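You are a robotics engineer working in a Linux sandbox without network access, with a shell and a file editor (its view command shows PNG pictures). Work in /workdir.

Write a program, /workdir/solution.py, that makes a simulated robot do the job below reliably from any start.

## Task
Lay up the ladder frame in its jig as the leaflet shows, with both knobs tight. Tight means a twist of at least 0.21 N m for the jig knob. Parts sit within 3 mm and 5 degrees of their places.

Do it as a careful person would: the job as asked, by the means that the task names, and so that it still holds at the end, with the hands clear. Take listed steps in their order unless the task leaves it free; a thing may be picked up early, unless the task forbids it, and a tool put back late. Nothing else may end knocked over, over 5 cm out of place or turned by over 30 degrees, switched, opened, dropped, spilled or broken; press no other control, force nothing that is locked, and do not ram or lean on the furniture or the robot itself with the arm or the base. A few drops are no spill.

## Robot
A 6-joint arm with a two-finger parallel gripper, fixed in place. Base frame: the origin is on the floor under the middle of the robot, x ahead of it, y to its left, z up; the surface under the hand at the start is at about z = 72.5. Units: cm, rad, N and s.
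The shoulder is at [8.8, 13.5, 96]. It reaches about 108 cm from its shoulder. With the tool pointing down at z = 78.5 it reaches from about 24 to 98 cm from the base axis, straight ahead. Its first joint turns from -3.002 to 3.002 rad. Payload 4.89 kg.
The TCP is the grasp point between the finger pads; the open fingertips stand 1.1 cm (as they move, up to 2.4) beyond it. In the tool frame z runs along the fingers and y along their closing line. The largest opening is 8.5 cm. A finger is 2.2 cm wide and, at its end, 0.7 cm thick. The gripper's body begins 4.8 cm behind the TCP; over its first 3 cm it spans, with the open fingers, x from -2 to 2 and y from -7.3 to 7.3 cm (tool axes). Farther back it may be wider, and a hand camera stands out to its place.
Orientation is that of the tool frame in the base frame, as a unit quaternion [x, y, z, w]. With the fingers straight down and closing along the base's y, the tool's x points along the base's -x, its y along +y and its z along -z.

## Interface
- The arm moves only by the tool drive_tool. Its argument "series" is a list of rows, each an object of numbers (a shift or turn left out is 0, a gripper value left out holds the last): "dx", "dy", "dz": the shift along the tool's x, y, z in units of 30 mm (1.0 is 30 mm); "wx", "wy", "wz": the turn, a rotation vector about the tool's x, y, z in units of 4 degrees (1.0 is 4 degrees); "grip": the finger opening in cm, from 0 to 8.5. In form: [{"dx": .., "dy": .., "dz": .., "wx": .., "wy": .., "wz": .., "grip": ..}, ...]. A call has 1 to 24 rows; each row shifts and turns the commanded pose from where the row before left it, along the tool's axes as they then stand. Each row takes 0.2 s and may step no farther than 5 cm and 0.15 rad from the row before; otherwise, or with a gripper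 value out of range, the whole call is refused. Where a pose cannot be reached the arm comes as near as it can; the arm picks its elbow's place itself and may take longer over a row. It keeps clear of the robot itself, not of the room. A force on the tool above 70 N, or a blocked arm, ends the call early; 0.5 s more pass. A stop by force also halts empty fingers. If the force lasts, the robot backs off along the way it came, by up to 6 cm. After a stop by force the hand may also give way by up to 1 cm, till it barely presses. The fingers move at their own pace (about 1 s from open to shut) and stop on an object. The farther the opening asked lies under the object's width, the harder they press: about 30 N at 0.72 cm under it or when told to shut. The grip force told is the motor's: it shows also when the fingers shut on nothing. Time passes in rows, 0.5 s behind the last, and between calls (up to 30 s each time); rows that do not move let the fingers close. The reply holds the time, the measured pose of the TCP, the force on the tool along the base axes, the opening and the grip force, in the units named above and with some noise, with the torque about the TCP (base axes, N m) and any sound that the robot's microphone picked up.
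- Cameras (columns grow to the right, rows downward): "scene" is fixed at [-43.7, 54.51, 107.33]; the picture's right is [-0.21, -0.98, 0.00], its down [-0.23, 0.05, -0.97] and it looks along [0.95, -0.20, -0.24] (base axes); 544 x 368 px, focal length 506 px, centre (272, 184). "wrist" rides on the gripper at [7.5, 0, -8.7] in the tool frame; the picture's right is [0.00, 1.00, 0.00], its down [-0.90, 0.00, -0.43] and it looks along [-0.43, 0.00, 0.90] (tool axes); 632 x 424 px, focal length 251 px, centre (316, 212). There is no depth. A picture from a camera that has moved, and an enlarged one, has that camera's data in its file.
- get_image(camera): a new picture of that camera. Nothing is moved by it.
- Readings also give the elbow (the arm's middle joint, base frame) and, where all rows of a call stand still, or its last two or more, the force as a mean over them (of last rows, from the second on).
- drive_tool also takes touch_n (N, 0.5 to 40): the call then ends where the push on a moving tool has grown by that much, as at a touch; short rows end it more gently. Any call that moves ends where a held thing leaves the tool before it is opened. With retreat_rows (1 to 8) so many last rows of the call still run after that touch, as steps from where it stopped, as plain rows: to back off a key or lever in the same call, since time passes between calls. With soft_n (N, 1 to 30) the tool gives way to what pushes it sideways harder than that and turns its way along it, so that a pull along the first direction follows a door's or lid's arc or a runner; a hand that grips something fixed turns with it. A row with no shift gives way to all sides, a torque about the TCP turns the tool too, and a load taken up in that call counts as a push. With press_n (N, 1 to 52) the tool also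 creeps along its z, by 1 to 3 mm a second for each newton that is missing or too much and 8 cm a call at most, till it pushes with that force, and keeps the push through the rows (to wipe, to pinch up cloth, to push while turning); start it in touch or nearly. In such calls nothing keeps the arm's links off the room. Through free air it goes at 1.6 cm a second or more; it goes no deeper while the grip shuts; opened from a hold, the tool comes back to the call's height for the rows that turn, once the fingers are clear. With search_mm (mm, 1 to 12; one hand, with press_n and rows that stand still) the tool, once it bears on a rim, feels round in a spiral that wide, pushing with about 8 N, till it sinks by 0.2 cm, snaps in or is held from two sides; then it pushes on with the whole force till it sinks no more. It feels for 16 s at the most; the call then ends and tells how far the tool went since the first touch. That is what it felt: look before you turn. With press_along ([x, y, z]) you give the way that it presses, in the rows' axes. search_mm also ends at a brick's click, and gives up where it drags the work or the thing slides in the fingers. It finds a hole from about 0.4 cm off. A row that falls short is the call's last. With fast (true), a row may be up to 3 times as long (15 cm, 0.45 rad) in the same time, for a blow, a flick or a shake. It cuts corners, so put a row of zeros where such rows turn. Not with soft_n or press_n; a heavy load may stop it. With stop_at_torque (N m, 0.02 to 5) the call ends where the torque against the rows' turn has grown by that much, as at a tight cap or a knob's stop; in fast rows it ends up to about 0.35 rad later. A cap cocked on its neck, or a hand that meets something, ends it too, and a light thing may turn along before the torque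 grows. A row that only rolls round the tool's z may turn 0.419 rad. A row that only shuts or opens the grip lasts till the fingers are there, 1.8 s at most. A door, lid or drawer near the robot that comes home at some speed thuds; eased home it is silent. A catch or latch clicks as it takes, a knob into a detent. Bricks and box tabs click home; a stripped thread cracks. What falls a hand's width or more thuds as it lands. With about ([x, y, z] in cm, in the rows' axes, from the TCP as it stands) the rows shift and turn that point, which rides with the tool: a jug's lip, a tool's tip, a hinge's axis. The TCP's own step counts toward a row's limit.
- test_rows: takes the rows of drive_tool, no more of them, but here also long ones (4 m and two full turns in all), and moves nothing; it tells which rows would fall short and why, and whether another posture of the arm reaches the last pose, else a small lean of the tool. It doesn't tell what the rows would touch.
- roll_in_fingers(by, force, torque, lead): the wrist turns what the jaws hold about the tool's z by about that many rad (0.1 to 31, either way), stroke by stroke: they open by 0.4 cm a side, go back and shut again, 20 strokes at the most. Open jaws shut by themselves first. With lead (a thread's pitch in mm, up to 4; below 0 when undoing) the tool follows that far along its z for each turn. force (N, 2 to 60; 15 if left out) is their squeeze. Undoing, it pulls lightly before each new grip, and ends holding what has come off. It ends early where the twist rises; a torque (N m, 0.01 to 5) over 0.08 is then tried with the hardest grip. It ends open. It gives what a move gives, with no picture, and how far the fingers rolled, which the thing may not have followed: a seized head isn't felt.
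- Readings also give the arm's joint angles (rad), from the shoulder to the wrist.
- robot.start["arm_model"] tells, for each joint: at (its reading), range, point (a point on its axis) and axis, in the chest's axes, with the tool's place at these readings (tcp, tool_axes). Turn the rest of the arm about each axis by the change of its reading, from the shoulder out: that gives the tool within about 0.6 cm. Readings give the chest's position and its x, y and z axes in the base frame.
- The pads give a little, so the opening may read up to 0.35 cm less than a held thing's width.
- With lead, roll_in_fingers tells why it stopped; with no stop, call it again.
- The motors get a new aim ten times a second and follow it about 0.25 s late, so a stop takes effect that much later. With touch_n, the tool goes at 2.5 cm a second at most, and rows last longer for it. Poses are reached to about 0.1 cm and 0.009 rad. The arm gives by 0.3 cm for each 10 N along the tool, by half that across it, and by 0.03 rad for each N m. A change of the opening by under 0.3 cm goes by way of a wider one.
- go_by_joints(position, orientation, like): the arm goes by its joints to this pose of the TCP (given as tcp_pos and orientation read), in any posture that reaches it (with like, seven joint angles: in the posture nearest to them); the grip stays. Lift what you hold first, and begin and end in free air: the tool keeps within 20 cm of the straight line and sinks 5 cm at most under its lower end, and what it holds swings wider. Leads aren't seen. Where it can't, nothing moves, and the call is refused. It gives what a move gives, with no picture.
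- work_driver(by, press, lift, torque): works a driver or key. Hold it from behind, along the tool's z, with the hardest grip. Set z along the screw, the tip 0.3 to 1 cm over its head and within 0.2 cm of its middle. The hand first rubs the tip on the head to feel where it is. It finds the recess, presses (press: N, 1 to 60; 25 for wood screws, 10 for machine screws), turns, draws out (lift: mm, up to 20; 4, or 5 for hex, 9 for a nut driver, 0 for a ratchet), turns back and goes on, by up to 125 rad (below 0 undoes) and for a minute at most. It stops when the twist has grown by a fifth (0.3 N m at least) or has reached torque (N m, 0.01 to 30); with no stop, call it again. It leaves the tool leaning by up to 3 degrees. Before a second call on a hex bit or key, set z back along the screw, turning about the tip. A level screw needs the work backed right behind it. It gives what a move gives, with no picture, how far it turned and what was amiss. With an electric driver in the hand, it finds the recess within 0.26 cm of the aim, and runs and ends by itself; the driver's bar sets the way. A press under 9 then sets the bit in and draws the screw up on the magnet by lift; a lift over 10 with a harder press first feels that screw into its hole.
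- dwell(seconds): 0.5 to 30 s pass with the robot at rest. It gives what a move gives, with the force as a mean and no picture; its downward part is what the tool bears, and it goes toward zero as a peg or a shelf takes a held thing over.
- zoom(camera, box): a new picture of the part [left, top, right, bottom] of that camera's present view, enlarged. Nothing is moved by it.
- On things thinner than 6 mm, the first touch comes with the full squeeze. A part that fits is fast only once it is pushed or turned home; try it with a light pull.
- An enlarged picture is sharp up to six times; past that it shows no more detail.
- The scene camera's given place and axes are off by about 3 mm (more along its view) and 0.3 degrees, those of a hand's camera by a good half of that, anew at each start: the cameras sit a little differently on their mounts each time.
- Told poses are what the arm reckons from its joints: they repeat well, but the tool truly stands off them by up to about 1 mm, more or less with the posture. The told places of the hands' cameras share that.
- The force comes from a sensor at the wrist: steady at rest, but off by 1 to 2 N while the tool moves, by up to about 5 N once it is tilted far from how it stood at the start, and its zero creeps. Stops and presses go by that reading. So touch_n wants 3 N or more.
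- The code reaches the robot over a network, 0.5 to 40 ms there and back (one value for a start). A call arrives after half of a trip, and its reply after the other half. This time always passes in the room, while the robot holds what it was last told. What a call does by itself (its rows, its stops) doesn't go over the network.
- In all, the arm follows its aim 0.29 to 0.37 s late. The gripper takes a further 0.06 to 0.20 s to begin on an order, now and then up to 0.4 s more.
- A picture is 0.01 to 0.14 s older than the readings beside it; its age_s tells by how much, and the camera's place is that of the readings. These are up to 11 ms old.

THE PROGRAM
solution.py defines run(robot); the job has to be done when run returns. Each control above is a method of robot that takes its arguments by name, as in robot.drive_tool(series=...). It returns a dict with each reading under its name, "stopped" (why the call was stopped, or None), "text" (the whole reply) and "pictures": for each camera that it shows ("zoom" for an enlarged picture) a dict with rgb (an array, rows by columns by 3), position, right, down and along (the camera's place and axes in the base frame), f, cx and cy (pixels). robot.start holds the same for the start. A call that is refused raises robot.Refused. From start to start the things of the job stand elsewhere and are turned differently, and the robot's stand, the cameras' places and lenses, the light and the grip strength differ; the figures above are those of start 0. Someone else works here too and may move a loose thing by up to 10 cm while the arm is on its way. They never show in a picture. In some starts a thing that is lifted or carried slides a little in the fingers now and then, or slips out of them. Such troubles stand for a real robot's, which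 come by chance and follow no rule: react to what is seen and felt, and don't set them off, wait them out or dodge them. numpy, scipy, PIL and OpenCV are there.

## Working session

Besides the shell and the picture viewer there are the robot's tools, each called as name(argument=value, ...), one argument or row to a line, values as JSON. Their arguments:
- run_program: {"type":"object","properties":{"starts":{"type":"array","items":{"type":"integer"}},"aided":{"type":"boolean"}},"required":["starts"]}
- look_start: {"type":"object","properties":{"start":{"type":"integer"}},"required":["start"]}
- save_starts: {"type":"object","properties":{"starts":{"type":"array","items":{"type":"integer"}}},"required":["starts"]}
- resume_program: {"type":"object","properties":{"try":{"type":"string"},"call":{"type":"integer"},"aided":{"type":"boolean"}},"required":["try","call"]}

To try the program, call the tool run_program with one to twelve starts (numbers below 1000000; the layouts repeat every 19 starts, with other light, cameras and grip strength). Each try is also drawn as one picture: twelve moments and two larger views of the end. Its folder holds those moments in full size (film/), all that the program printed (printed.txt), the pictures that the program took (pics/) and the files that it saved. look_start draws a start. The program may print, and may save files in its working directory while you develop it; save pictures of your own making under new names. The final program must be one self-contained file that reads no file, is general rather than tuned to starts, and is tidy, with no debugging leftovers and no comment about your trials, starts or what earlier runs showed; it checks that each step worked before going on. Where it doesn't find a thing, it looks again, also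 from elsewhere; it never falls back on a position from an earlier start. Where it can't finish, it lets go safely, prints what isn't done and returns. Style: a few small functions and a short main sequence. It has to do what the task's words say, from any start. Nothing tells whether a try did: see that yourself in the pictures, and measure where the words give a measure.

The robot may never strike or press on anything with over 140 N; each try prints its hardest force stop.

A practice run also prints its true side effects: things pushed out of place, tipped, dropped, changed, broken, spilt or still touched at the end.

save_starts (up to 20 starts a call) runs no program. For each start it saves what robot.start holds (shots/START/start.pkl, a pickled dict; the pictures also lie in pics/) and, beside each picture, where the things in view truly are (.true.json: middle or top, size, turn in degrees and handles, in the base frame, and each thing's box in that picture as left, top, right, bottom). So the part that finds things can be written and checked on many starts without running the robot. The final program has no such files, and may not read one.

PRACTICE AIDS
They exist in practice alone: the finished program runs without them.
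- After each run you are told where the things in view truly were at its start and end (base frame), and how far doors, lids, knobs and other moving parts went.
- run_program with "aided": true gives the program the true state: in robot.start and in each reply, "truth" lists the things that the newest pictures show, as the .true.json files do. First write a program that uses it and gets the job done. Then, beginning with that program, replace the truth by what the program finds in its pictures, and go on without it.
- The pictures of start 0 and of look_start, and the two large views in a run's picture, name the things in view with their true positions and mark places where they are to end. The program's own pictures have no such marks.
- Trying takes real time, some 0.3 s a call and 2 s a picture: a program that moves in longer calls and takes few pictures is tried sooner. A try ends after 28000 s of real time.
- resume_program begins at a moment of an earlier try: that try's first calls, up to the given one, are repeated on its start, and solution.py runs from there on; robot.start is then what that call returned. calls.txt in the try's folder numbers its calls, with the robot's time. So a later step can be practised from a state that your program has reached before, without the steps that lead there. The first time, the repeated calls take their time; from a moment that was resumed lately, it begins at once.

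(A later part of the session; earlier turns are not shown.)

```bash
cd /workdir; ls runs | tail -6; wc -l src/*.py solution.py; for s in 3 6 10 12; do echo "== $s"; grep -n "DROPPED\|GAVE" runs/026_start$s/log.txt | cut -c1-110; done
```

```text
024_start9
025_start17
026_start10
026_start12
026_start3
026_start6
   169 src/a_geometry.py
   140 src/b_models.py
   176 src/c_vision.py
   174 src/d_detect.py
   102 src/e_arm.py
   211 src/f_plan.py
   175 src/g_cell.py
   326 src/h_job.py
  1553 solution.py
  3026 total
== 3
40: 217 DROPPED rail [-15.72   1.08   6.05   0.     0.    -2.09]
68: 413 DROPPED rail [-18.51  -3.25   6.35  -0.     0.    -2.08]
144: 706 DROPPED lug [-11.27   0.75   7.72  -0.     0.    -1.7 ]
162: 827 DROPPED lug [19.39  4.61  5.41 -0.    0.   -2.09]
177: 905 DROPPED clamp [-3.73 -3.45  7.28  0.    0.    1.21]
195:1008 DROPPED clamp [-1.12 -1.37  6.08  0.    0.   -1.51]
211:1086 DROPPED knob [-0.62 -1.25  5.1   0.    0.    0.67]
294:2007 GAVE UP a knob could not be seated
== 6
36: 194 DROPPED rail [-16.04  -0.85   6.06  -0.     0.    -2.05]
59: 288 DROPPED rail [-18.77  -0.29   6.06   0.    -0.    -2.16]
135: 613 DROPPED lug [-11.33   0.4    7.72  -0.    -0.    -1.7 ]
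150: 688 DROPPED lug [18.84  2.91  6.43  0.   -0.   -2.06]
165: 771 DROPPED clamp [-3.72 -3.47  7.29  0.   -0.    1.26]
183: 872 DROPPED clamp [-1.11 -1.32  6.09 -0.   -0.    1.51]
198: 934 DROPPED knob [-0.88 -2.21  5.11  0.   -0.    0.89]
216:1155 DROPPED knob [28.34 12.13  1.31 -0.   -0.    0.08]
356:2475 GAVE UP a knob could not be seated
== 10
36: 201 DROPPED rail [-15.38   0.72   6.07  -0.     0.    -2.08]
135: 657 DROPPED lug [-11.25   0.22   7.73  -0.     0.    -1.7 ]
162: 835 DROPPED lug [19.22  2.24  5.91  0.   -0.   -2.07]
215:1202 GAVE UP a lug could not be seated
218:1233 DROPPED clamp [-4.22 -3.86  7.36 -0.   -0.    1.25]
235:1325 DROPPED clamp [-1.13 -1.35  6.09 -0.    0.    1.51]
250:1389 DROPPED knob [-0.5   0.44  5.11 -0.   -0.    0.44]
271:1645 DROPPED knob [-16.65   0.02   8.32   0.     0.    -0.16]
== 12
43: 236 DROPPED rail [-14.51   3.24   6.09  -0.     0.    -2.17]
64: 307 DROPPED rail [-20.12  -3.26   6.09  -0.    -0.    -2.14]
171: 906 DROPPED lug [-11.25   0.53   7.76   0.    -0.    -1.7 ]
233:1399 GAVE UP a lug could not be seated
236:1427 DROPPED lug [18.81  3.61  6.45  0.    0.   -2.07]
259:1561 DROPPED clamp [-3.71 -3.46  7.29 -0.    0.    1.26]
273:1618 DROPPED clamp [ 3.95 -3.32  7.29  0.    0.    1.24]
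289:1697 DROPPED knob [-0.55 -0.83  5.14 -0.    0.    0.45]
307:1922 DROPPED knob [30.06 -8.84  1.35  0.    0.    0.15]
```

```bash
cd /workdir; awk '/DROPPED lug/{n++} n>=1' runs/026_start6/log.txt | grep -v "host" | head -70 | cut -c1-170
```

```text
 613 DROPPED lug [-11.33   0.4    7.72  -0.    -0.    -1.7 ]
 613 TROUBLE dropped on purpose 3.08 [37.42 51.28 86.96] 
 620 match lug 0.53 [-10.01   0.92   1.62   1.25  -1.14  -1.14]
 633   close 0.73 [-10.2    0.9    1.3    0.91  -0.81  -1.36] [-0.03  0.89  0.45]
 633   TRUTH [ 0.04  0.15 -0.04] tilt 65 mine 63.41
 649 seen lug 0.7 [ 0.03 -0.    0.01  0.   -0.01 -0.  ] grasp 1.42 4.2 [-11.75   0.73   3.74  -0.08   2.84   0.06]
 656 grip 4.19 38.8 [-0.08  0.02  0.02 -0.01  0.    0.  ] [1.4, 0.3, 2.1] [-0.11, 0.14, -0.03]
 661 in hand 0.69 0.75 [-0.    0.07  0.78  0.01  0.31  0.01] 4.19 [-0.8, -0.6, -0.5] [0.04, -0.1, -0.09]
 663 in hand 0.66 0.74 [ 0.29  0.01  0.82  0.    0.05 -0.01] 4.19 [-0.4, -0.8, 0.1] [0.07, -0.09, -0.06]
 667 down [-0.01  0.04 -0.31] [-0.3, -1.0, 0.1] [0.08, -0.07, -0.04]
 672 PLACED lug 0.49 0.37 [-0.02 -0.08  0.05 -0.03  0.    0.  ]
 676 seen lug 0.74 [-0.03 -0.01 -0.   -0.   -0.   -0.  ] grasp 0.14 0.6 [28.02  9.49  3.89  0.   -3.14 -0.  ]
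 683 grip 0.59 38.0 [ 0.01 -0.04  0.01  0.   -0.    0.  ] [0.2, -0.2, 1.2] [-0.04, 0.09, 0.02]
 688 DROPPED lug [18.84  2.91  6.43  0.   -0.   -2.06]
 688 TROUBLE dropped on purpose 3.08 [60.73 29.87 87.03] 
 695 match lug 0.4 [-10.    -0.11   2.82   1.18  -1.25  -1.25]
 709   close 0.71 [-10.79   0.04   1.39   0.83  -0.82  -1.41] [-0.01  0.87  0.49]
 709   TRUTH [ 0.06  0.18 -0.01] tilt 62 mine 60.41
 726 seen lug 0.64 [-0.    0.01 -0.02  0.   -0.   -0.  ] grasp 1.43 4.2 [-11.99   0.02   4.16   0.     2.99   0.01]
 733 grip 4.19 38.1 [ 0.06 -0.02 -0.01 -0.   -0.    0.  ] [0.4, -0.1, 1.0] [0.03, 0.05, 0.01]
 740 in hand 0.67 0.69 [-0.13  0.11 -0.05  0.01  0.01  0.  ] 4.19 [-1.3, -0.7, -0.2] [-0.01, -0.16, -0.17]
 741 in hand 0.7 0.72 [ 0.02  0.01  0.01  0.   -0.   -0.  ] 4.19 [-1.0, -0.7, 0.1] [-0.02, -0.17, -0.15]
 745 down [-0.01  0.01  0.14] [-0.7, -0.9, 1.1] [0.03, -0.15, -0.15]
 750 PLACED lug 0.78 0.59 [-0.11  0.07 -0.12  0.01  0.    0.  ]
 758 seen clamp 0.94 [-0.    0.02 -0.    0.   -0.    0.  ] grasp 0.24 2.5 [ 11.04 -17.34  -0.97   0.     3.14  -0.  ]
 765 grip 2.48 38.7 [ 0.03 -0.07 -0.02 -0.    0.   -0.  ] [0.5, 0.4, 1.5] [-0.03, -0.02, 0.05]
 771 DROPPED clamp [-3.72 -3.47  7.29  0.   -0.    1.26]
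 771 TROUBLE dropped on purpose 4.97 [42.68 44.33 85.88] 
 778 match clamp 0.79 [-2.93 -4.13  2.52 -0.    0.    1.2 ]
 790   close 0.82 [-2.91 -4.1   2.52  0.    0.01  1.2 ] [-0.    0.01  1.  ]
 790   TRUTH [ 0.06  0.12 -0.05] tilt 0 mine 0.39
 802 seen clamp 0.9 [-0.01  0.02 -0.   -0.    0.   -0.  ] grasp 0.2 2.5 [-2.9  -4.11  5.14  1.77 -2.59 -0.01]
 810 grip 2.48 39.2 [-0.06 -0.02 -0.   -0.   -0.   -0.  ] [0.2, 0.3, 1.3] [-0.06, 0.03, 0.02]
 813 in hand 0.89 0.89 [0.03 0.02 0.02 0.   0.   0.01] 2.48 [1.0, -0.8, 0.6] [0.12, 0.12, 0.01]
 814 in hand 0.89 0.89 [-0.   -0.02 -0.   -0.    0.   -0.  ] 2.48 [0.3, -0.1, 0.4] [0.01, 0.03, 0.02]
 818 down [ 0.06 -0.03 -0.07] [0.1, -0.4, 1.0] [0.07, -0.02, 0.02]
 825 PLACED clamp 0.9 0.43 [ 0.01 -0.03 -0.12  0.   -0.01  0.01]
 835 seen clamp 0.92 [ 0.01 -0.03 -0.    0.    0.   -0.01] grasp 2.5 2.5 [-15.37 -15.74  -0.97  -0.32   3.13   0.  ]
 842 grip 2.48 38.8 [ 0.08 -0.04 -0.    0.   -0.    0.  ] [0.7, 0.2, 1.5] [-0.01, 0.06, 0.02]
 852 parked [-30.    -6.    -3.58  -0.     0.     1.31] [-0.06 -0.02 -0.03] [0.5, -0.3, 1.5]
 858 seen clamp 0.94 [ 0.08  0.08  0.   -0.   -0.    0.01] grasp 0.24 2.5 [-30.    -6.    -0.95   1.91  -2.49   0.  ]
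 865 grip 2.48 39.0 [-0.11  0.01 -0.07  0.    0.    0.  ] [0.3, -0.2, 2.1] [0.01, -0.01, 0.01]
 872 DROPPED clamp [-1.11 -1.32  6.09 -0.   -0.    1.51]
 872 TROUBLE dropped on purpose 4.97 [48.83 38.54 86.02] 
 880 match clamp 0.84 [-2.15 -1.62  2.52 -0.    0.    1.5 ]
 880   TRUTH [ 0.06  0.13 -0.05] tilt 0 mine 0.0
 888 PLACED clamp 0.89 0.27 [-0.02 -0.05 -0.06  0.   -0.    0.01]
 891 seen clamp 0.91 [ 0.03 -0.05 -0.    0.    0.   -0.  ] grasp 0.58 2.5 [-2.15 -1.62  5.15  2.15 -2.29  0.  ]
 899 grip 2.48 38.7 [ 0.02  0.06  0.07 -0.    0.    0.01] [-0.5, -0.8, 4.0] [-0.07, 0.11, 0.02]
 902 in hand 0.89 0.89 [-0.03  0.01 -0.01 -0.    0.   -0.  ] 2.48 [0.5, 0.2, 0.4] [-0.02, 0.05, 0.02]
 904 in hand 0.89 0.89 [-0.03 -0.01 -0.01 -0.    0.    0.  ] 2.48 [-0.2, -0.1, 0.8] [0.01, -0.05, 0.02]
 908 down [ 0.1   0.01 -0.06] [0.1, 0.3, 2.0] [0.02, -0.07, 0.0]
 914 PLACED clamp 0.89 0.41 [ 0.04 -0.05 -0.11  0.   -0.01  0.  ]
 919 seen knob 0.89 [ 0.05  0.    0.    0.   -0.   -0.02] grasp 0.15 3.17 [ 38.25 -15.45  -0.59  -0.78   3.04   0.  ]
 925 grip 3.11 38.9 [ 0.05 -0.03 -0.08 -0.   -0.   -0.  ] [0.1, -0.1, 1.4] [0.01, 0.0, 0.01]
 934 DROPPED knob [-0.88 -2.21  5.11  0.   -0.    0.89]
 934 TROUBLE dropped on purpose 5.6 [44.22 42.96 85.42] 
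 942 match knob 0.76 [-0.02 -2.15  2.92 -0.   -0.    0.01]
 950 PLACED clamp 0.89 0.37 [ 0.   -0.07 -0.09  0.   -0.01  0.  ]
 952 PLACED clamp 0.9 0.24 [ 0.01 -0.07 -0.03 -0.   -0.    0.  ]
 956 seen knob 0.87 [-0.02  0.03 -0.    0.    0.    0.01] grasp 0.15 3.17 [-0.02 -2.15  5.53  1.93 -2.48  0.  ]
 962 grip 3.08 39.3 [-0.03 -0.01 -0.08 -0.    0.   -0.  ] [0.2, -0.7, 1.9] [0.1, 0.03, 0.03]
 965 in hand 0.73 0.73 [ 0.04  0.02  0.02  0.   -0.   -0.  ] 3.08 [0.8, -0.6, 1.6] [0.08, 0.1, 0.0]
 966 in hand 0.75 0.75 [ 0.03  0.01  0.01  0.   -0.    0.  ] 3.08 [0.5, -0.6, 1.3] [0.08, 0.06, 0.02]
 969 down [-0.04 -0.02  0.07] [0.1, -0.6, 2.1] [0.06, 0.09, 0.02]
1035 rolled [42.51 45.92 83.34] 4.72 [0.04, -0.01, 0.01]  | fingers rolled: 18.5 | strokes: 7
1099 rolled [42.48 45.92 83.09] 4.72 [0.02, 0.07, 0.02]  | fingers rolled: 15.708 | strokes: 6
1136 rolled [42.5  45.93 83.06] 4.72 [0.01, 0.09, 0.02]  | fingers rolled: 3.997 | strokes: 4 | stopped: the twist at the wrist rose to the torque asked for
1140 PLACED knob 0.84 0.17 [-0.03  0.03 -0.01 -0.01  0.   -0.  ]
1144 seen knob 0.85 [ 0.    0.01  0.    0.   -0.    0.01] grasp 0.15 3.17 [38.82 18.19 -0.59 -1.56  2.73  0.  ]
```

```bash
cd /workdir; awk '/DROPPED knob/{n++} n>=2' runs/026_start6/log.txt | grep -v "host" | head -44 | cut -c1-190; echo == 3; awk '/DROPPED knob/{n++} n>=1' runs/026_start3/log.txt | head -14 | cut -c1-150; echo == 10; awk '/DROPPED lug/{n++} n>=2' runs/026_start10/log.txt | head -12 | cut -c1-150; echo == 12;  awk '/DROPPED lug/{n++} n>=1' runs/026_start12/log.txt | head -12 | cut -c1-150; awk '/DROPPED clamp/{n++} n>=1' runs/026_start12/log.txt | head -10 | cut -c1-150; awk '/DROPPED lug/{n++} n>=2' runs/026_start12/log.txt | head -24 | cut -c1-150
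```

```text
1155 DROPPED knob [28.34 12.13  1.31 -0.   -0.    0.08]
1155 TROUBLE dropped on purpose 5.63 [73.08 30.12 79.98] 
1163 match knob 0.61 [29.57 16.16 -3.18 -0.   -0.    0.02]
1176   close 0.93 [29.63 16.23 -3.49 -0.   -0.   -0.15] [ 0. -0.  1.]
1184 PLACED clamp 0.9 0.29 [ 0.04 -0.07 -0.04 -0.    0.    0.  ]
1189 seen knob 0.86 [ 0.01  0.   -0.   -0.   -0.   -0.01] grasp 0.15 3.17 [29.63 16.23 -0.88  1.72 -2.63  0.  ]
1196 grip 3.08 38.5 [-0.05 -0.04  0.03  0.    0.   -0.  ] [0.5, 0.2, 1.7] [-0.04, 0.06, 0.02]
1202 in hand 0.72 0.72 [-0.03  0.03 -0.01  0.    0.   -0.  ] 3.08 [0.9, 0.3, 1.4] [-0.03, 0.13, 0.01]
1203 in hand 0.7 0.72 [ 0.01  0.    0.01 -0.    0.    0.  ] 3.08 [0.4, -0.2, 1.3] [0.02, 0.05, 0.01]
1206 down [-0.    0.01 -0.25] [0.4, 0.1, 1.5] [-0.02, 0.05, 0.02]
1274 rolled [52.98 35.43 83.28] 4.68 [-0.07, 0.09, 0.0]  | fingers rolled: 18.5 | strokes: 7
1339 rolled [53.16 35.35 83.63] 4.64 [0.01, 0.01, 0.01]  | fingers rolled: 12.566 | strokes: 5
1400 rolled [52.99 35.36 83.79] 2.72 [-0.05, 0.06, 0.01]  | fingers rolled: 15.708 | strokes: 6
1403 rolled [52.99 35.37 83.98] 0.0 [0.0, 0.08, 0.01]  | fingers rolled: 0.0 | strokes: 0 | stopped: the jaws are shut, and hold nothing
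1403 TROUBLE the knob did not come tight 0.0 [52.99 35.37 83.98]  | fingers rolled: 0.0 | strokes: 0 | stopped: the jaws are shut, and hold nothing
1420 PLACED clamp 0.9 0.21 [ 0.06  0.01 -0.02 -0.01 -0.    0.  ]
1424 seen knob 0.83 [ 0.05 -0.09 -0.    0.    0.   -0.  ] grasp 0.15 3.17 [ 7.4  -0.    6.71 -1.91  2.49  0.  ]
1430 grip 3.11 38.9 [-0.   -0.01  0.05 -0.   -0.    0.  ] [-0.7, 0.9, 1.9] [0.02, 0.03, 0.02]
1433 in hand 0.62 0.67 [ 0.85  0.02  0.4   0.   -0.42 -0.  ] 3.11 [0.5, -0.2, 1.2] [0.03, 0.07, 0.01]
1433 TROUBLE the knob has slid too far in the fingers 3.11 [53.08 35.55 85.64] 
1444 parked [-27.    -0.    -3.18  -0.    -0.    -0.  ] [-0.14 -0.1   0.29] [-1.5, 0.1, 1.3]
1458 PLACED clamp 0.91 0.33 [ 0.05  0.03  0.08 -0.02  0.01  0.  ]
1463 seen knob 0.83 [-0.04 -0.23 -0.   -0.   -0.    0.01] grasp 0.15 3.17 [-27.    -0.    -0.57   2.49  -1.91   0.  ]
1469 grip 3.11 38.5 [-0.1   0.    0.06  0.   -0.   -0.  ] [0.6, 0.0, 2.0] [0.0, 0.07, 0.02]
1476 in hand 0.48 0.68 [ 0.93  0.03  0.31  0.   -0.36  0.  ] 3.11 [-0.1, 0.0, 1.2] [0.0, -0.02, 0.01]
1476 TROUBLE the knob has slid too far in the fingers 3.11 [53.   35.46 85.6 ] 
1489 parked [-27.    -0.    -3.18  -0.    -0.    -0.52] [-0.07 -0.01  0.27] [-1.0, 0.1, 1.6]
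1504 PLACED clamp 0.9 0.21 [ 0.03  0.04 -0.04 -0.01 -0.01  0.  ]
1509 seen knob 0.78 [ 0.07 -0.16 -0.   -0.   -0.    0.  ] grasp 0.15 3.17 [-27.    -0.    -0.57   2.49  -1.91   0.  ]
1516 grip 3.08 38.9 [ 0.04 -0.02  0.06  0.   -0.   -0.  ] [0.6, 0.4, 2.9] [-0.08, 0.1, 0.02]
1523 in hand 0.62 0.7 [-0.25  0.01  0.26 -0.    0.05 -0.  ] 3.08 [0.4, 0.5, 1.3] [-0.08, 0.07, 0.01]
1524 in hand 0.7 0.7 [-0.    0.04 -0.    0.   -0.   -0.  ] 3.08 [0.9, 0.1, 2.6] [-0.03, 0.16, 0.03]
1527 down [-0.02 -0.   -0.33] [0.6, 0.2, 2.3] [-0.03, 0.1, 0.03]
1548 rolled [52.94 35.36 83.66] 1.76 [-0.06, 0.22, 0.01]  | fingers rolled: 2.793 | strokes: 2 | stopped: the grip shut on nothing
1548 TROUBLE the knob did not come tight 1.76 [52.94 35.36 83.66]  | fingers rolled: 2.793 | strokes: 2 | stopped: the grip shut on nothing
1563 PLACED clamp 0.9 0.16 [ 0.05 -0.    0.01 -0.01 -0.    0.  ]
1567 seen knob 0.85 [ 0.05 -0.12 -0.    0.   -0.    0.01] grasp 0.15 3.17 [ 7.4  -0.    6.71 -1.91  2.49  0.  ]
1573 grip 3.2 39.2 [-0.06 -0.01 -0.05  0.    0.01  0.  ] [0.3, 1.2, 2.5] [0.05, 0.13, 0.01]
1576 in hand 0.59 0.68 [ 0.93  0.04  0.39  0.   -0.42 -0.  ] 3.2 [0.9, 0.1, 1.7] [-0.01, 0.13, 0.01]
1576 TROUBLE the knob has slid too far in the fingers 3.2 [53.04 35.52 85.64] 
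1588 parked [-27.    -0.    -3.18  -0.    -0.    -0.  ] [0.07 0.06 0.39] [-1.1, 0.0, 1.9]
1598 forget knob 0.59
1598 match knob 0.59 [-27.06   0.42  -3.18  -0.    -0.    -0.02]
1609   close 0.92 [-27.05   0.43  -3.45  -0.     0.     2.93] [0. 0. 1.]
== 3
1086 DROPPED knob [-0.62 -1.25  5.1   0.    0.    0.67]
1086 TROUBLE dropped on purpose 5.68 [55.02 39.49 85.3 ] 
1094 match knob 0.62 [-17.02 -24.19  -2.     0.25   1.56  -0.25]
1105   close 0.36 [-15.83 -25.59  -2.27  -1.36   0.44   0.52] [-0.58 -0.8   0.16]
1105 match knob 0.62 [ 4.33 -3.13  0.41  0.    0.   -0.02]
1120   close 0.91 [ 4.35 -3.12  0.18  0.    0.    0.14] [-0. -0.  1.]
1130 PLACED clamp 0.9 0.34 [-0.08 -0.04 -0.05 -0.    0.    0.  ]
1132 PLACED clamp 0.92 0.65 [-0.03 -0.13 -0.07 -0.06 -0.01  0.01]
1132 TROUBLE no part for the next seat can be taken 8.47 [ 61.74  30.96 100.2 ] 
1168 match knob 0.61 [ 4.37 -3.13  1.41  0.07 -3.14 -0.  ]
1180   close 0.87 [ 4.34 -3.15  1.42 -0.13 -3.14 -0.  ] [-0.  0. -1.]
1191 PLACED clamp 0.91 0.37 [-0.07 -0.06 -0.06 -0.   -0.    0.  ]
1193 PLACED clamp 0.91 0.58 [-0.04 -0.12 -0.03 -0.05 -0.    0.01]
1193 TROUBLE no part for the next seat can be taken 8.47 [ 61.82  31.06 100.24] 
== 10
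 835 DROPPED lug [19.22  2.24  5.91  0.   -0.   -2.07]
 835 TROUBLE dropped on purpose 3.07 [67.54 29.63 86.94] 
 844 match lug 0.7 [20.87 -0.28 -3.3   1.57  0.01  0.  ]
 859   close 0.79 [20.88 -0.27 -3.15  1.57  0.01  0.01] [-0.  1.  0.]
 859   TRUTH [-0.05  0.12  0.1 ] tilt 90 mine 90.0
 859 TROUBLE no part for the next seat can be taken 8.48 [67.9  24.73 87.51] 
 880 match lug 0.7 [20.93 -0.3  -3.3   1.57  0.01  0.01]
 893   close 0.8 [20.89 -0.27 -3.25  1.57  0.01  0.01] [-0.  1. -0.]
 893   TRUTH [-0.04  0.11  0.  ] tilt 90 mine 90.0
 893 TROUBLE no part for the next seat can be taken 8.48 [67.95 24.63 87.59] 
 912 match lug 0.72 [20.88 -0.28 -3.3   1.57  0.01  0.01]
 912   TRUTH [-0.06  0.12 -0.05] tilt 90 mine 90.0
== 12
 906 DROPPED lug [-11.25   0.53   7.76   0.    -0.    -1.7 ]
 906 TROUBLE dropped on purpose 3.09 [48.06 54.71 86.97] 
 914 match lug 0.68 [-7.09  3.03  0.35  0.93  1.57  1.57]
 927   close 0.79 [-7.07  3.05  0.4   0.93  1.57  1.56] [-0.  1. -0.]
 927   TRUTH [0.1  0.09 0.01] tilt 90 mine 90.0
 927 TROUBLE no part for the next seat can be taken 8.53 [57.36 51.1  91.16] 
 946 match lug 0.68 [-7.07  3.05  0.35  0.93  1.56  1.56]
 960   close 0.78 [-7.06  3.04  0.39  0.93  1.56  1.56] [-0.  1.  0.]
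 960   TRUTH [ 0.09  0.07 -0.01] tilt 90 mine 90.0
 960 TROUBLE no part for the next seat can be taken 8.53 [57.38 51.05 91.11] 
 979 match lug 0.68 [-7.06  3.05  0.35  0.93  1.56  1.56]
 993   close 0.78 [-7.07  3.05  0.41  0.93  1.56  1.56] [ 0.  1. -0.]
1561 DROPPED clamp [-3.71 -3.46  7.29 -0.    0.    1.26]
1561 TROUBLE dropped on purpose 4.96 [53.18 47.83 85.99] 
1569 match clamp 0.84 [-3.4  -3.94  2.55 -0.    0.    1.27]
1569   TRUTH [ 0.02  0.06 -0.05] tilt 0 mine 0.0
1578 seen clamp 0.92 [ 0.03 -0.   -0.    0.    0.    0.  ] grasp 0.2 2.5 [-3.4  -3.94  5.18  1.86 -2.53  0.  ]
1585 grip 2.48 43.7 [-0.05  0.08 -0.07  0.   -0.    0.  ] [0.2, -0.9, 1.8] [0.08, 0.02, 0.0]
1588 in hand 0.91 0.91 [ 0.14 -0.    0.06 -0.   -0.01  0.  ] 2.48 [1.0, -0.7, 0.0] [0.1, 0.12, -0.02]
1588 host 0.88 [ 0.03 -0.02 -0.02]
1590 in hand 0.91 0.91 [-0.04  0.02 -0.02  0.    0.   -0.  ] 2.48 [0.5, 0.0, 0.1] [0.01, 0.05, -0.01]
1590 host 0.86 [ 0.02 -0.01  0.01]
1427 DROPPED lug [18.81  3.61  6.45  0.    0.   -2.07]
1427 TROUBLE dropped on purpose 3.09 [71.51 33.68 86.95] 
1436 match lug 0.79 [-7.07  3.02  0.35  0.93  1.57  1.57]
1436   TRUTH [ 0.08  0.07 -0.05] tilt 90 mine 90.0
1436 TROUBLE no part for the next seat can be taken 8.53 [66.94 32.18 95.36] 
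1452 match lug 0.72 [-7.05  3.05  0.35  0.93  1.56  1.56]
1452   TRUTH [ 0.11  0.07 -0.05] tilt 90 mine 90.0
1452 TROUBLE no part for the next seat can be taken 8.53 [71.49 28.33 95.35] 
1469 match lug 0.71 [20.34  6.65 -1.46 -0.91  1.37  0.91]
1469   TRUTH [ 0.08  0.03 -0.05] tilt 90 mine 90.0
1486 seen lug 0.85 [-0.    0.    0.02  0.   -0.   -0.  ] grasp 8.53 0.6 [20.66  7.42  1.87 -1.52  2.29  0.35]
1494 grip 0.61 42.5 [-0.04  0.01  0.01  0.01 -0.    0.  ] [0.3, -0.1, 2.4] [-0.02, 0.15, 0.01]
1506 parked [-27.    -6.    -1.44  -1.02   1.32   1.01] [-0.02 -0.02  0.  ] [1.7, 0.1, 5.0]
1518 seen lug 0.85 [-0.   -0.02 -0.13 -0.    0.   -0.  ] grasp 0.82 0.6 [-26.15  -2.83   1.04   1.6   -2.08   0.5 ]
1525 grip 0.61 43.8 [-0.1   0.03 -0.01 -0.    0.   -0.  ] [2.0, -1.1, 1.0] [0.17, 0.2, -0.15]
1533 in hand 0.8 0.8 [ 0.07  0.05  0.03  0.   -0.    0.  ] 0.61 [0.6, 0.8, 2.7] [-0.36, 0.25, -0.01]
1533 host 0.86 [0.11 0.11 0.04]
1534 in hand 0.79 0.79 [ 0.03  0.    0.01  0.   -0.    0.  ] 0.61 [0.0, 0.7, 2.8] [-0.35, 0.22, -0.05]
1534 host 0.84 [0.12 0.11 0.04]
1538 down [-0.01  0.01  0.09] [0.3, 0.7, 3.4] [-0.34, 0.23, -0.02]
1543 PLACED lug 0.79 0.47 [0.08 0.02 0.11 0.01 0.01 0.01]
1548 seen clamp 0.95 [ 0.05  0.01 -0.    0.    0.    0.  ] grasp 0.26 2.5 [ 11.01 -17.33  -0.94  -0.    -3.14   0.  ]
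1556 grip 2.48 44.1 [-0.03  0.03  0.01  0.    0.    0.  ] [0.4, -0.6, 1.8] [-0.03, -0.02, -0.02]
1561 DROPPED clamp [-3.71 -3.46  7.29 -0.    0.    1.26]
```

```bash
cd /workdir; wc -l src/*; cat dev/make.sh; cat src/a_geometry.py src/b_models.py
```

```text
  169 src/a_geometry.py
  140 src/b_models.py
  176 src/c_vision.py
  174 src/d_detect.py
  102 src/e_arm.py
  211 src/f_plan.py
  175 src/g_cell.py
  326 src/h_job.py
   61 src/z_probe.txt
 1534 total
#!/bin/sh
# dev build keeps the DEV lines; "final" strips them; "drop SEED KINDS" adds deliberate drops
cd /workdir
if [ "$1" = final ]; then cat src/[a-y]_*.py | grep -v '# DEV$' | sed 's/^          cell.explore()/        cell.explore()/' | cat -s | python -c "
import sys,re
s=sys.stdin.read(); s=re.sub(r'\n\n(?=(def |class |@|# ---))',r'\n\n\n',s); s=re.sub(r'(# -{20,}.*)\n\n\n',r'\1\n\n',s); sys.stdout.write(s)" > solution.py
elif [ "$1" = drop ]; then (cat src/[a-y]_*.py dev/x_dev.py; echo "SEED = $2; DROP_KINDS = '$3'.split(',')"; cat dev/x_drop.py) > solution.py
else cat src/[a-y]_*.py dev/x_dev.py > solution.py; fi
python -c "import ast;ast.parse(open('solution.py').read())" && wc -l solution.py
"""Lay up the ladder frame in its jig. Lengths are in cm, angles in rad."""
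from collections import Counter
from contextlib import suppress
from copy import copy
from dataclasses import dataclass, replace
from functools import cached_property, lru_cache
from itertools import chain, cycle, islice, product

import cv2
import numpy as np
from numpy.linalg import inv, norm
from scipy import fft
from scipy.spatial import ConvexHull
from scipy.spatial.transform import Rotation

BENCH = 72.45
PLATE = 3.6                  # the jig's plate over the bench
LEFT, FRONT, BACK = -68, -24, 35     # the bounds of the bench's working area, in the jig's frame
THREAD = 0.7                 # how high over its seat a knob meets the thread
TWIST = 0.32                 # N m, for the knobs
ACROSS = np.pi / 2
UP = np.array([0.0, 0.0, 1.0])
SIGNS = list(product((-1, 1), repeat=2))


class Trouble(Exception):
    """A step did not work."""


# ---------------------------------------------------------------- geometry

def pose(position=(0, 0, 0), turn=(0, 0, 0)):
    T = np.eye(4)
    T[:3, :3] = Rotation.from_rotvec(turn).as_matrix()
    T[:3, 3] = position
    return T


def flat(x=0, y=0, z=0, yaw=0):
    return pose((x, y, z), (0, 0, yaw))


def twist_of(T):
    return np.r_[T[:3, 3], Rotation.from_matrix(T[:3, :3]).as_rotvec()]


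def apply(T, points):
    return np.asarray(points, float) @ T[:3, :3].T + T[:3, 3]


def unit(v):
    return v / np.maximum(norm(v, axis=-1, keepdims=True), 1e-9)


def wrap(angle):
    return (angle + np.pi) % (2 * np.pi) - np.pi


def box(xs, ys, zs):
    return np.array(list(product(xs, ys, zs)), float)


def ring(radius, z, x=0, y=0):
    a = np.arange(32) * np.pi / 16
    return np.c_[x + radius * np.cos(a), y + radius * np.sin(a), np.full(32, z)]


def drum(radius, low, high, x=0, y=0):
    return np.r_[ring(radius, low, x, y), ring(radius, high, x, y)]


def oblong(x, y, z):
    return np.array([(-x, -y, z), (x, -y, z), (x, y, z), (-x, y, z)], float)


class Shape:
    """Convex solids, given by their corners, and the outlines of holes on their faces."""

    def __init__(self, solids, holes=(), spacing=0.3, shiny=False):
        self.solids, self.planes, self.bores, edges = solids, [], [], []
        for corners in solids:
            hull = ConvexHull(corners)
            faces = hull.equations
            self.planes.append(np.unique(faces.round(6), axis=0))
            for i, k in product(range(len(faces)), range(3)):
                j = hull.neighbors[i, k]
                if j > i and faces[i, :3] @ faces[j, :3] < 0.9999:
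                    edges.append((*corners[np.delete(hull.simplices[i], k)], faces[i, :3], faces[j, :3]))
        for outline in holes:
            normal = unit(np.cross(outline[1] - outline[0], outline[2] - outline[1]))
            edges += [(a, b, normal, normal) for a, b in zip(outline, np.roll(outline, 1, axis=0))]
            self.bores.append((outline.mean(axis=0), normal, norm(outline[0] - outline.mean(axis=0))))
        samples = []
        for a, b, left, right in edges:
            count = max(1, round(norm(b - a) / spacing))
            samples += [(a + (b - a) * (k + 0.5) / count, (b - a) / count, left, right) for k in range(count)]
        self.points, self.along, self.left, self.right = np.array(samples).transpose(1, 0, 2)
        bend = np.sum(self.left * self.right, axis=1)
        self.sharp = (bend < 0.9) | (bend > 0.99999)
        self.streaks = shiny & (np.arange(len(samples)) % 4 == 0)
        self.corners = np.vstack(solids)
        self.middles = np.array([(s.min(axis=0) + s.max(axis=0)) / 2 for s in solids])
        self.cloud = self.points[self.sharp | (np.arange(len(samples)) % 5 == 0)]
        self.radii = np.array([norm(np.ptp(s, axis=0)) / 2 for s in solids])

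    def distance(self, points, within=3.0):
        """How far each point lies outside; never more than it truly does."""
        result = np.full(len(points), within)
        near = norm(points[:, None] - self.middles, axis=2) < self.radii + within
        for k in np.flatnonzero(near.any(axis=0)):
            planes, some = self.planes[k], near[:, k]
            result[some] = np.minimum(result[some], (points[some] @ planes[:, :3].T + planes[:, 3]).max(axis=1))
        return result

    def clearance(self, points):
        """The least distance of the points; those in a hole count as touching."""
        distances = self.distance(points)
        sunk = np.flatnonzero(distances < 0)
        for middle, axis, radius in self.bores * bool(len(sunk)):
            distances[sunk[norm(np.cross(points[sunk] - middle, axis), axis=1) < radius + 0.25]] = 0
        return distances.min()

    def hides(self, points, eye, swell=-0.02):
        """Which points the solids hide from the eye."""
        result = np.zeros(len(points), bool)
        rays, offsets = unit(points - eye), self.middles - eye
        near = np.sum(offsets ** 2, axis=1) - (rays @ offsets.T) ** 2 < (self.radii + abs(swell)) ** 2
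        for k in np.flatnonzero(near.any(axis=0)):
            planes, some = self.planes[k], near[:, k]
            height = points[some] @ planes[:, :3].T + planes[:, 3] - swell
            slope = (eye - points[some]) @ planes[:, :3].T
            cross = -height / np.where(abs(slope) < 1e-9, 1e-9, slope)
            entry = np.where(slope <= -1e-9, cross, 0).max(axis=1, initial=0)
            leave = np.where(slope > -1e-9, cross, 1).min(axis=1, initial=1)
            result[some] |= (entry < leave) & (leave < 1)
        return result

    def seen_from(self, eye, streaks=False):
        """The indices of the edge points that show from there. Shiny round faces may show streaks."""
        left = np.sum((eye - self.points) * self.left, axis=1) > 0
        right = np.sum((eye - self.points) * self.right, axis=1) > 0
        index = np.flatnonzero((left != right) | (left & (self.sharp | streaks & self.streaks)))
        return index[~self.hides(self.points[index], eye)]


@dataclass(eq=False)
class Thing:
    shape: Shape
    pose: np.ndarray
    kind: object = None
    score: float = 0.0

    @property
    def place(self):
        return self.pose[:3, 3]

    @property
    def rank(self):
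        """Its score, less a little if it has tumbled: then it shows less that could belie it."""
        return self.score * (1 if self.pose[2, 2] > 0.7 else 0.95)

    def gap_to(self, other):
        """About how far the two are apart; below zero they overlap."""
        return min(b.shape.clearance(apply(inv(b.pose) @ a.pose, np.r_[a.shape.cloud, a.shape.middles]))
                   for a, b in ((self, other), (other, self)))

    def hides(self, points, eye, swell=-0.02):
        back = inv(self.pose)
        return self.shape.hides(apply(back, points), apply(back, eye), swell)


# ---------------------------------------------------------------- the things of the job

@dataclass(eq=False)
class Kind:
    """A sort of thing. Its z is up as it sits in the jig, and its body stands on z = 0."""
    name: str
    shape: Shape
    tint: tuple              # its colour against the bench's: logarithms of red/green, blue/green and green
    seats: tuple = ()        # where it belongs, in the jig's frame
    holds: tuple = ()        # where it can be gripped: the axis that the fingers close along, and a box's spans
    tumbles: tuple = ()      # the turns that take it from upright to its other ways of resting

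    @property
    def round(self):
        return self in (PIN, BUSH, KNOB)

    @property
    def proof(self):
        """The score from which a match counts."""
        return 0.54 if self in (PIN, BUSH) else 0.6 if self in (LUG, KNOB) else 0.75

    @property
    def trace(self):
        """The score that will do for a part that is known to be there; small shiny ones may show faintly."""
        return self.proof * (0.75 if self.stem else 1)

    @cached_property
    def body(self):
        """Its main solid, without what is sunk in a hole."""
        return Shape(self.shape.solids[:1])

    @property
    def size(self):
        return np.ptp(self.shape.solids[0], axis=0)

    @property
    def stem(self):
        """How far it reaches below its body."""
        return -self.shape.corners[:, 2].min()

    @cached_property
    def spins(self):
        """The turns about its z that leave it as it is."""
        return [flat(yaw=yaw) for yaw in np.arange(0, 2 * np.pi, np.pi / 12 if self.round else np.pi)]

    @cached_property
    def likes(self):
        """All turns that leave it as it is: a bar is the same upside down."""
        flips = [np.eye(4)] + [pose((0, 0, self.size[2]), (np.pi, 0, 0))] * (not self.stem)
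        return [spin @ flip for spin in self.spins for flip in flips]

    def righted(self, T):
        """Of the poses that are as good as T, the most upright."""
        return max((T @ like for like in self.likes), key=lambda lie: round(lie[2, 2], 3))


def bar(name, length, height, holes, tint, seats):
    """A tube or a flat bar. Its holes go right through, and count threefold: they alone tell which side is up."""
    spans = (-length / 2, length / 2), (-1.25, 1.25), (0, height)
    holes = holes + [apply(pose((0, 0, height), (np.pi, 0, 0)), hole) for hole in holes]
    return Kind(name, Shape([box(*spans)], 3 * holes), tint, seats, [(1, spans), (2, spans)], [(ACROSS, 0, 0)] * bool(holes))


def turned(name, radius, height, chamfer, stem_radius, stem, bore, tint, seats, lean):
    """A round part with a thinner stem below; lean is its angle when it lies."""
    body = np.r_[drum(radius, 0, height - chamfer), ring(radius - chamfer, height)]
    foot = np.r_[drum(stem_radius, 0.12 - stem, 0), ring(stem_radius - 0.12, -stem)]
    bores = [ring(bore, height), ring(bore, -stem)[::-1]] if bore else []
    holds = [(1, ((0, 0), (-radius, radius), (0, height - chamfer))),
             (1, ((0, 0), (-stem_radius, stem_radius), (0.2 - stem, -0.2))),
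             (2, ((-0.35, 0.35), (-0.35, 0.35), (-stem, height)))]
    return Kind(name, Shape([body, foot], bores, shiny=name != 'knob'), tint, seats, holds, [(0, lean, 0), (0, np.pi, 0)])


def stop(face, thickness, middle, half_width, height):
    """A blue block with its chamfered face at x = face."""
    chamfer = face + np.sign(thickness) * 0.2
    ys = (middle - half_width, middle + half_width)
    return np.r_[box((face, face + thickness), ys, (0, height - 0.3)), box((chamfer, face + thickness), ys, [height])]


def jig_shape():
    quarter = [stop(16.06, 0.6, 7.25, 0.9, 1.4), stop(16.06, 0.5, 4.2, 0.6, 1.2), stop(13.44, -0.5, 4.2, 0.6, 1.2),
               stop(1.31, 0.5, 4.2, 0.6, 1.2), stop(5.94, -0.6, 11.2, 0.9, 1.4)[:, [1, 0, 2]]]
    solids = [box((-18.5, 18.5), (-12, 12), (-1.6, 0))]
    solids += [block * (u, v, 1) for block in quarter for u, v in SIGNS]
    solids += [drum(0.4, 0, 5.15, 7.4 * u) for u in (-1, 1)]
    solids += [box((15.5 * u, 18.5 * u), (-12, 12), (-PLATE, -1.6)) for u in (-1, 1)]
    return Shape(solids, [ring(0.635, 0, 11.2 * u, 9.55 * v) for u, v in SIGNS], spacing=0.4)


def lug_shape():
    outline = [(2.1, 0), (2.1, 2.0), (1.51, 3.39), (0.73, 3.9)]
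    plate = np.array([(s * x, t * 0.3, z) for x, z in outline for s, t in SIGNS])
    eyes = [apply(pose((0, 0.3 * s, 2.2), (-s * np.pi / 2, 0, 0)), ring(0.8, 0)) for s in (-1, 1)]
    return Shape([plate, box((-1.2, 1.2), (-0.3, 0.3), (-2.4, 0))], eyes, spacing=0.2)


PIN = turned('pin', 1.0, 3.6, 0.2, 0.595, 1.8, 0, (0.2, 0.08, 0.3), [flat(11.2 * u, 9.55 * v) for u, v in SIGNS], ACROSS)
RAIL = bar('rail', 32, 2.5, [ring(0.71, 2.5, 14.25 * s) for s in (-1, 1)], (0.22, 0.06, -0.3),
           [flat(0, 7.25 * v) for v in (1, -1)])
END_TUBE = bar('end tube', 11.88, 2.5, [oblong(1.26, 0.36, 2.5)], (0.22, 0.06, -0.3),
               [flat(14.75 * u, 0, 0, ACROSS) for u in (-1, 1)])
CROSS_TUBE = bar('cross tube', 11.88, 2.5, [], (0.17, 0.12, 0.4), [flat(0, 0, 0, ACROSS)])
BUSH = turned('bush', 1.04, 1.3, 0, 0.64, 2.4, 0.4, (0.42, -0.55, 0),
              [flat(14.25 * u, 7.25 * v, 2.5) for u, v in SIGNS], 1.39)
LUG = Kind('lug', lug_shape(), (0.4, -0.75, 0.2), [flat(14.75 * u, 0, 2.5, ACROSS) for u in (-1, 1)],
           [(1, ((-1.2, 1.2), (-0.3, 0.3), (0.2, 3.6))), (0, ((-2.1, 2.1), (-0.3, 0.3), (0, 2))),
            (0, ((-1.2, 1.2), (-0.3, 0.3), (-2.4, -0.3)))], [(ACROSS, 0, 0), (0, ACROSS, 0)])
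CLAMP = bar('clamp', 17.6, 1.2, [ring(0.45, 1.2)], (0.73, 0.03, -0.3), [flat(7.4 * u, 0, 2.5, ACROSS) for u in (-1, 1)])
KNOB = turned('knob', 1.585, 1.4, 0, 0.8, 0.4, 0.43, (0.16, 0.08, -1.0), [flat(7.4 * u, 0, 4.1) for u in (-1, 1)], ACROSS)
PARTS = PIN, RAIL, END_TUBE, CROSS_TUBE, BUSH, LUG, CLAMP, KNOB
JIG = Kind('jig', jig_shape(), (0.15, 0.17, 0.35))
RACK = Kind('rack', Shape([box((-14, 14), (-4.8, 4.8), (0, 3))],
                          [ring(0.63, 3, x, y) for x, y in product((-11, -6.5, -2, 2.5), (-2.5, 2.5))], 0.5),
            (0.37, -0.12, 0))
RACK_SLOTS = [flat(x, 0, 3, ACROSS) for x in (7, 11.5)]
RACK.shape.bores += [(slot[:3, 3], UP, 1.3) for slot in RACK_SLOTS]
LEAFLET = Kind('leaflet', Shape([np.array([(x, y, z) for x in (-21, 21)
                                           for y, z in ((0, 0), (0, 0.45), (14.3, 26.5), (17, 0))])], spacing=0.5),
               (0.2, 0.1, 0.3))


def fingertip(gap):
    """How far the fingers reach beyond the TCP."""
    return np.sqrt(5.75 ** 2 - (gap / 2 - 0.57) ** 2) - 3.3


@lru_cache(maxsize=None)
def gripper(gap):
    """The hand in the tool frame."""
    tip, y = fingertip(gap), gap / 2
    finger = [box((-1.1, 1.1), (y, y + 0.75), (tip - 3.75, tip)),
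              box((-1.1, 1.1), (y + 0.6, y + 1.46), (tip - 3.3, tip - 0.55)),
              np.r_[box((-1.1, 1.1), (y + 0.3, y + 1.5), [tip - 3.3]), box((-2, 2), (y - 0.1, y + 3.1), [tip - 4.7]),
                    box((-2, 2), (0.8, 6.4), [-9.5])]]
    body = [box((-1.5, 1.5), (-2, 2), (-7, -4.8)), drum(3.9, -16, -7), box((-5.5, 10), (-2.2, 2.2), (-13, -9.2)), drum(5.0, -34, -16)]
    return Shape([solid * (1, s, 1) for solid in finger for s in (-1, 1)] + body, spacing=0.5)
```

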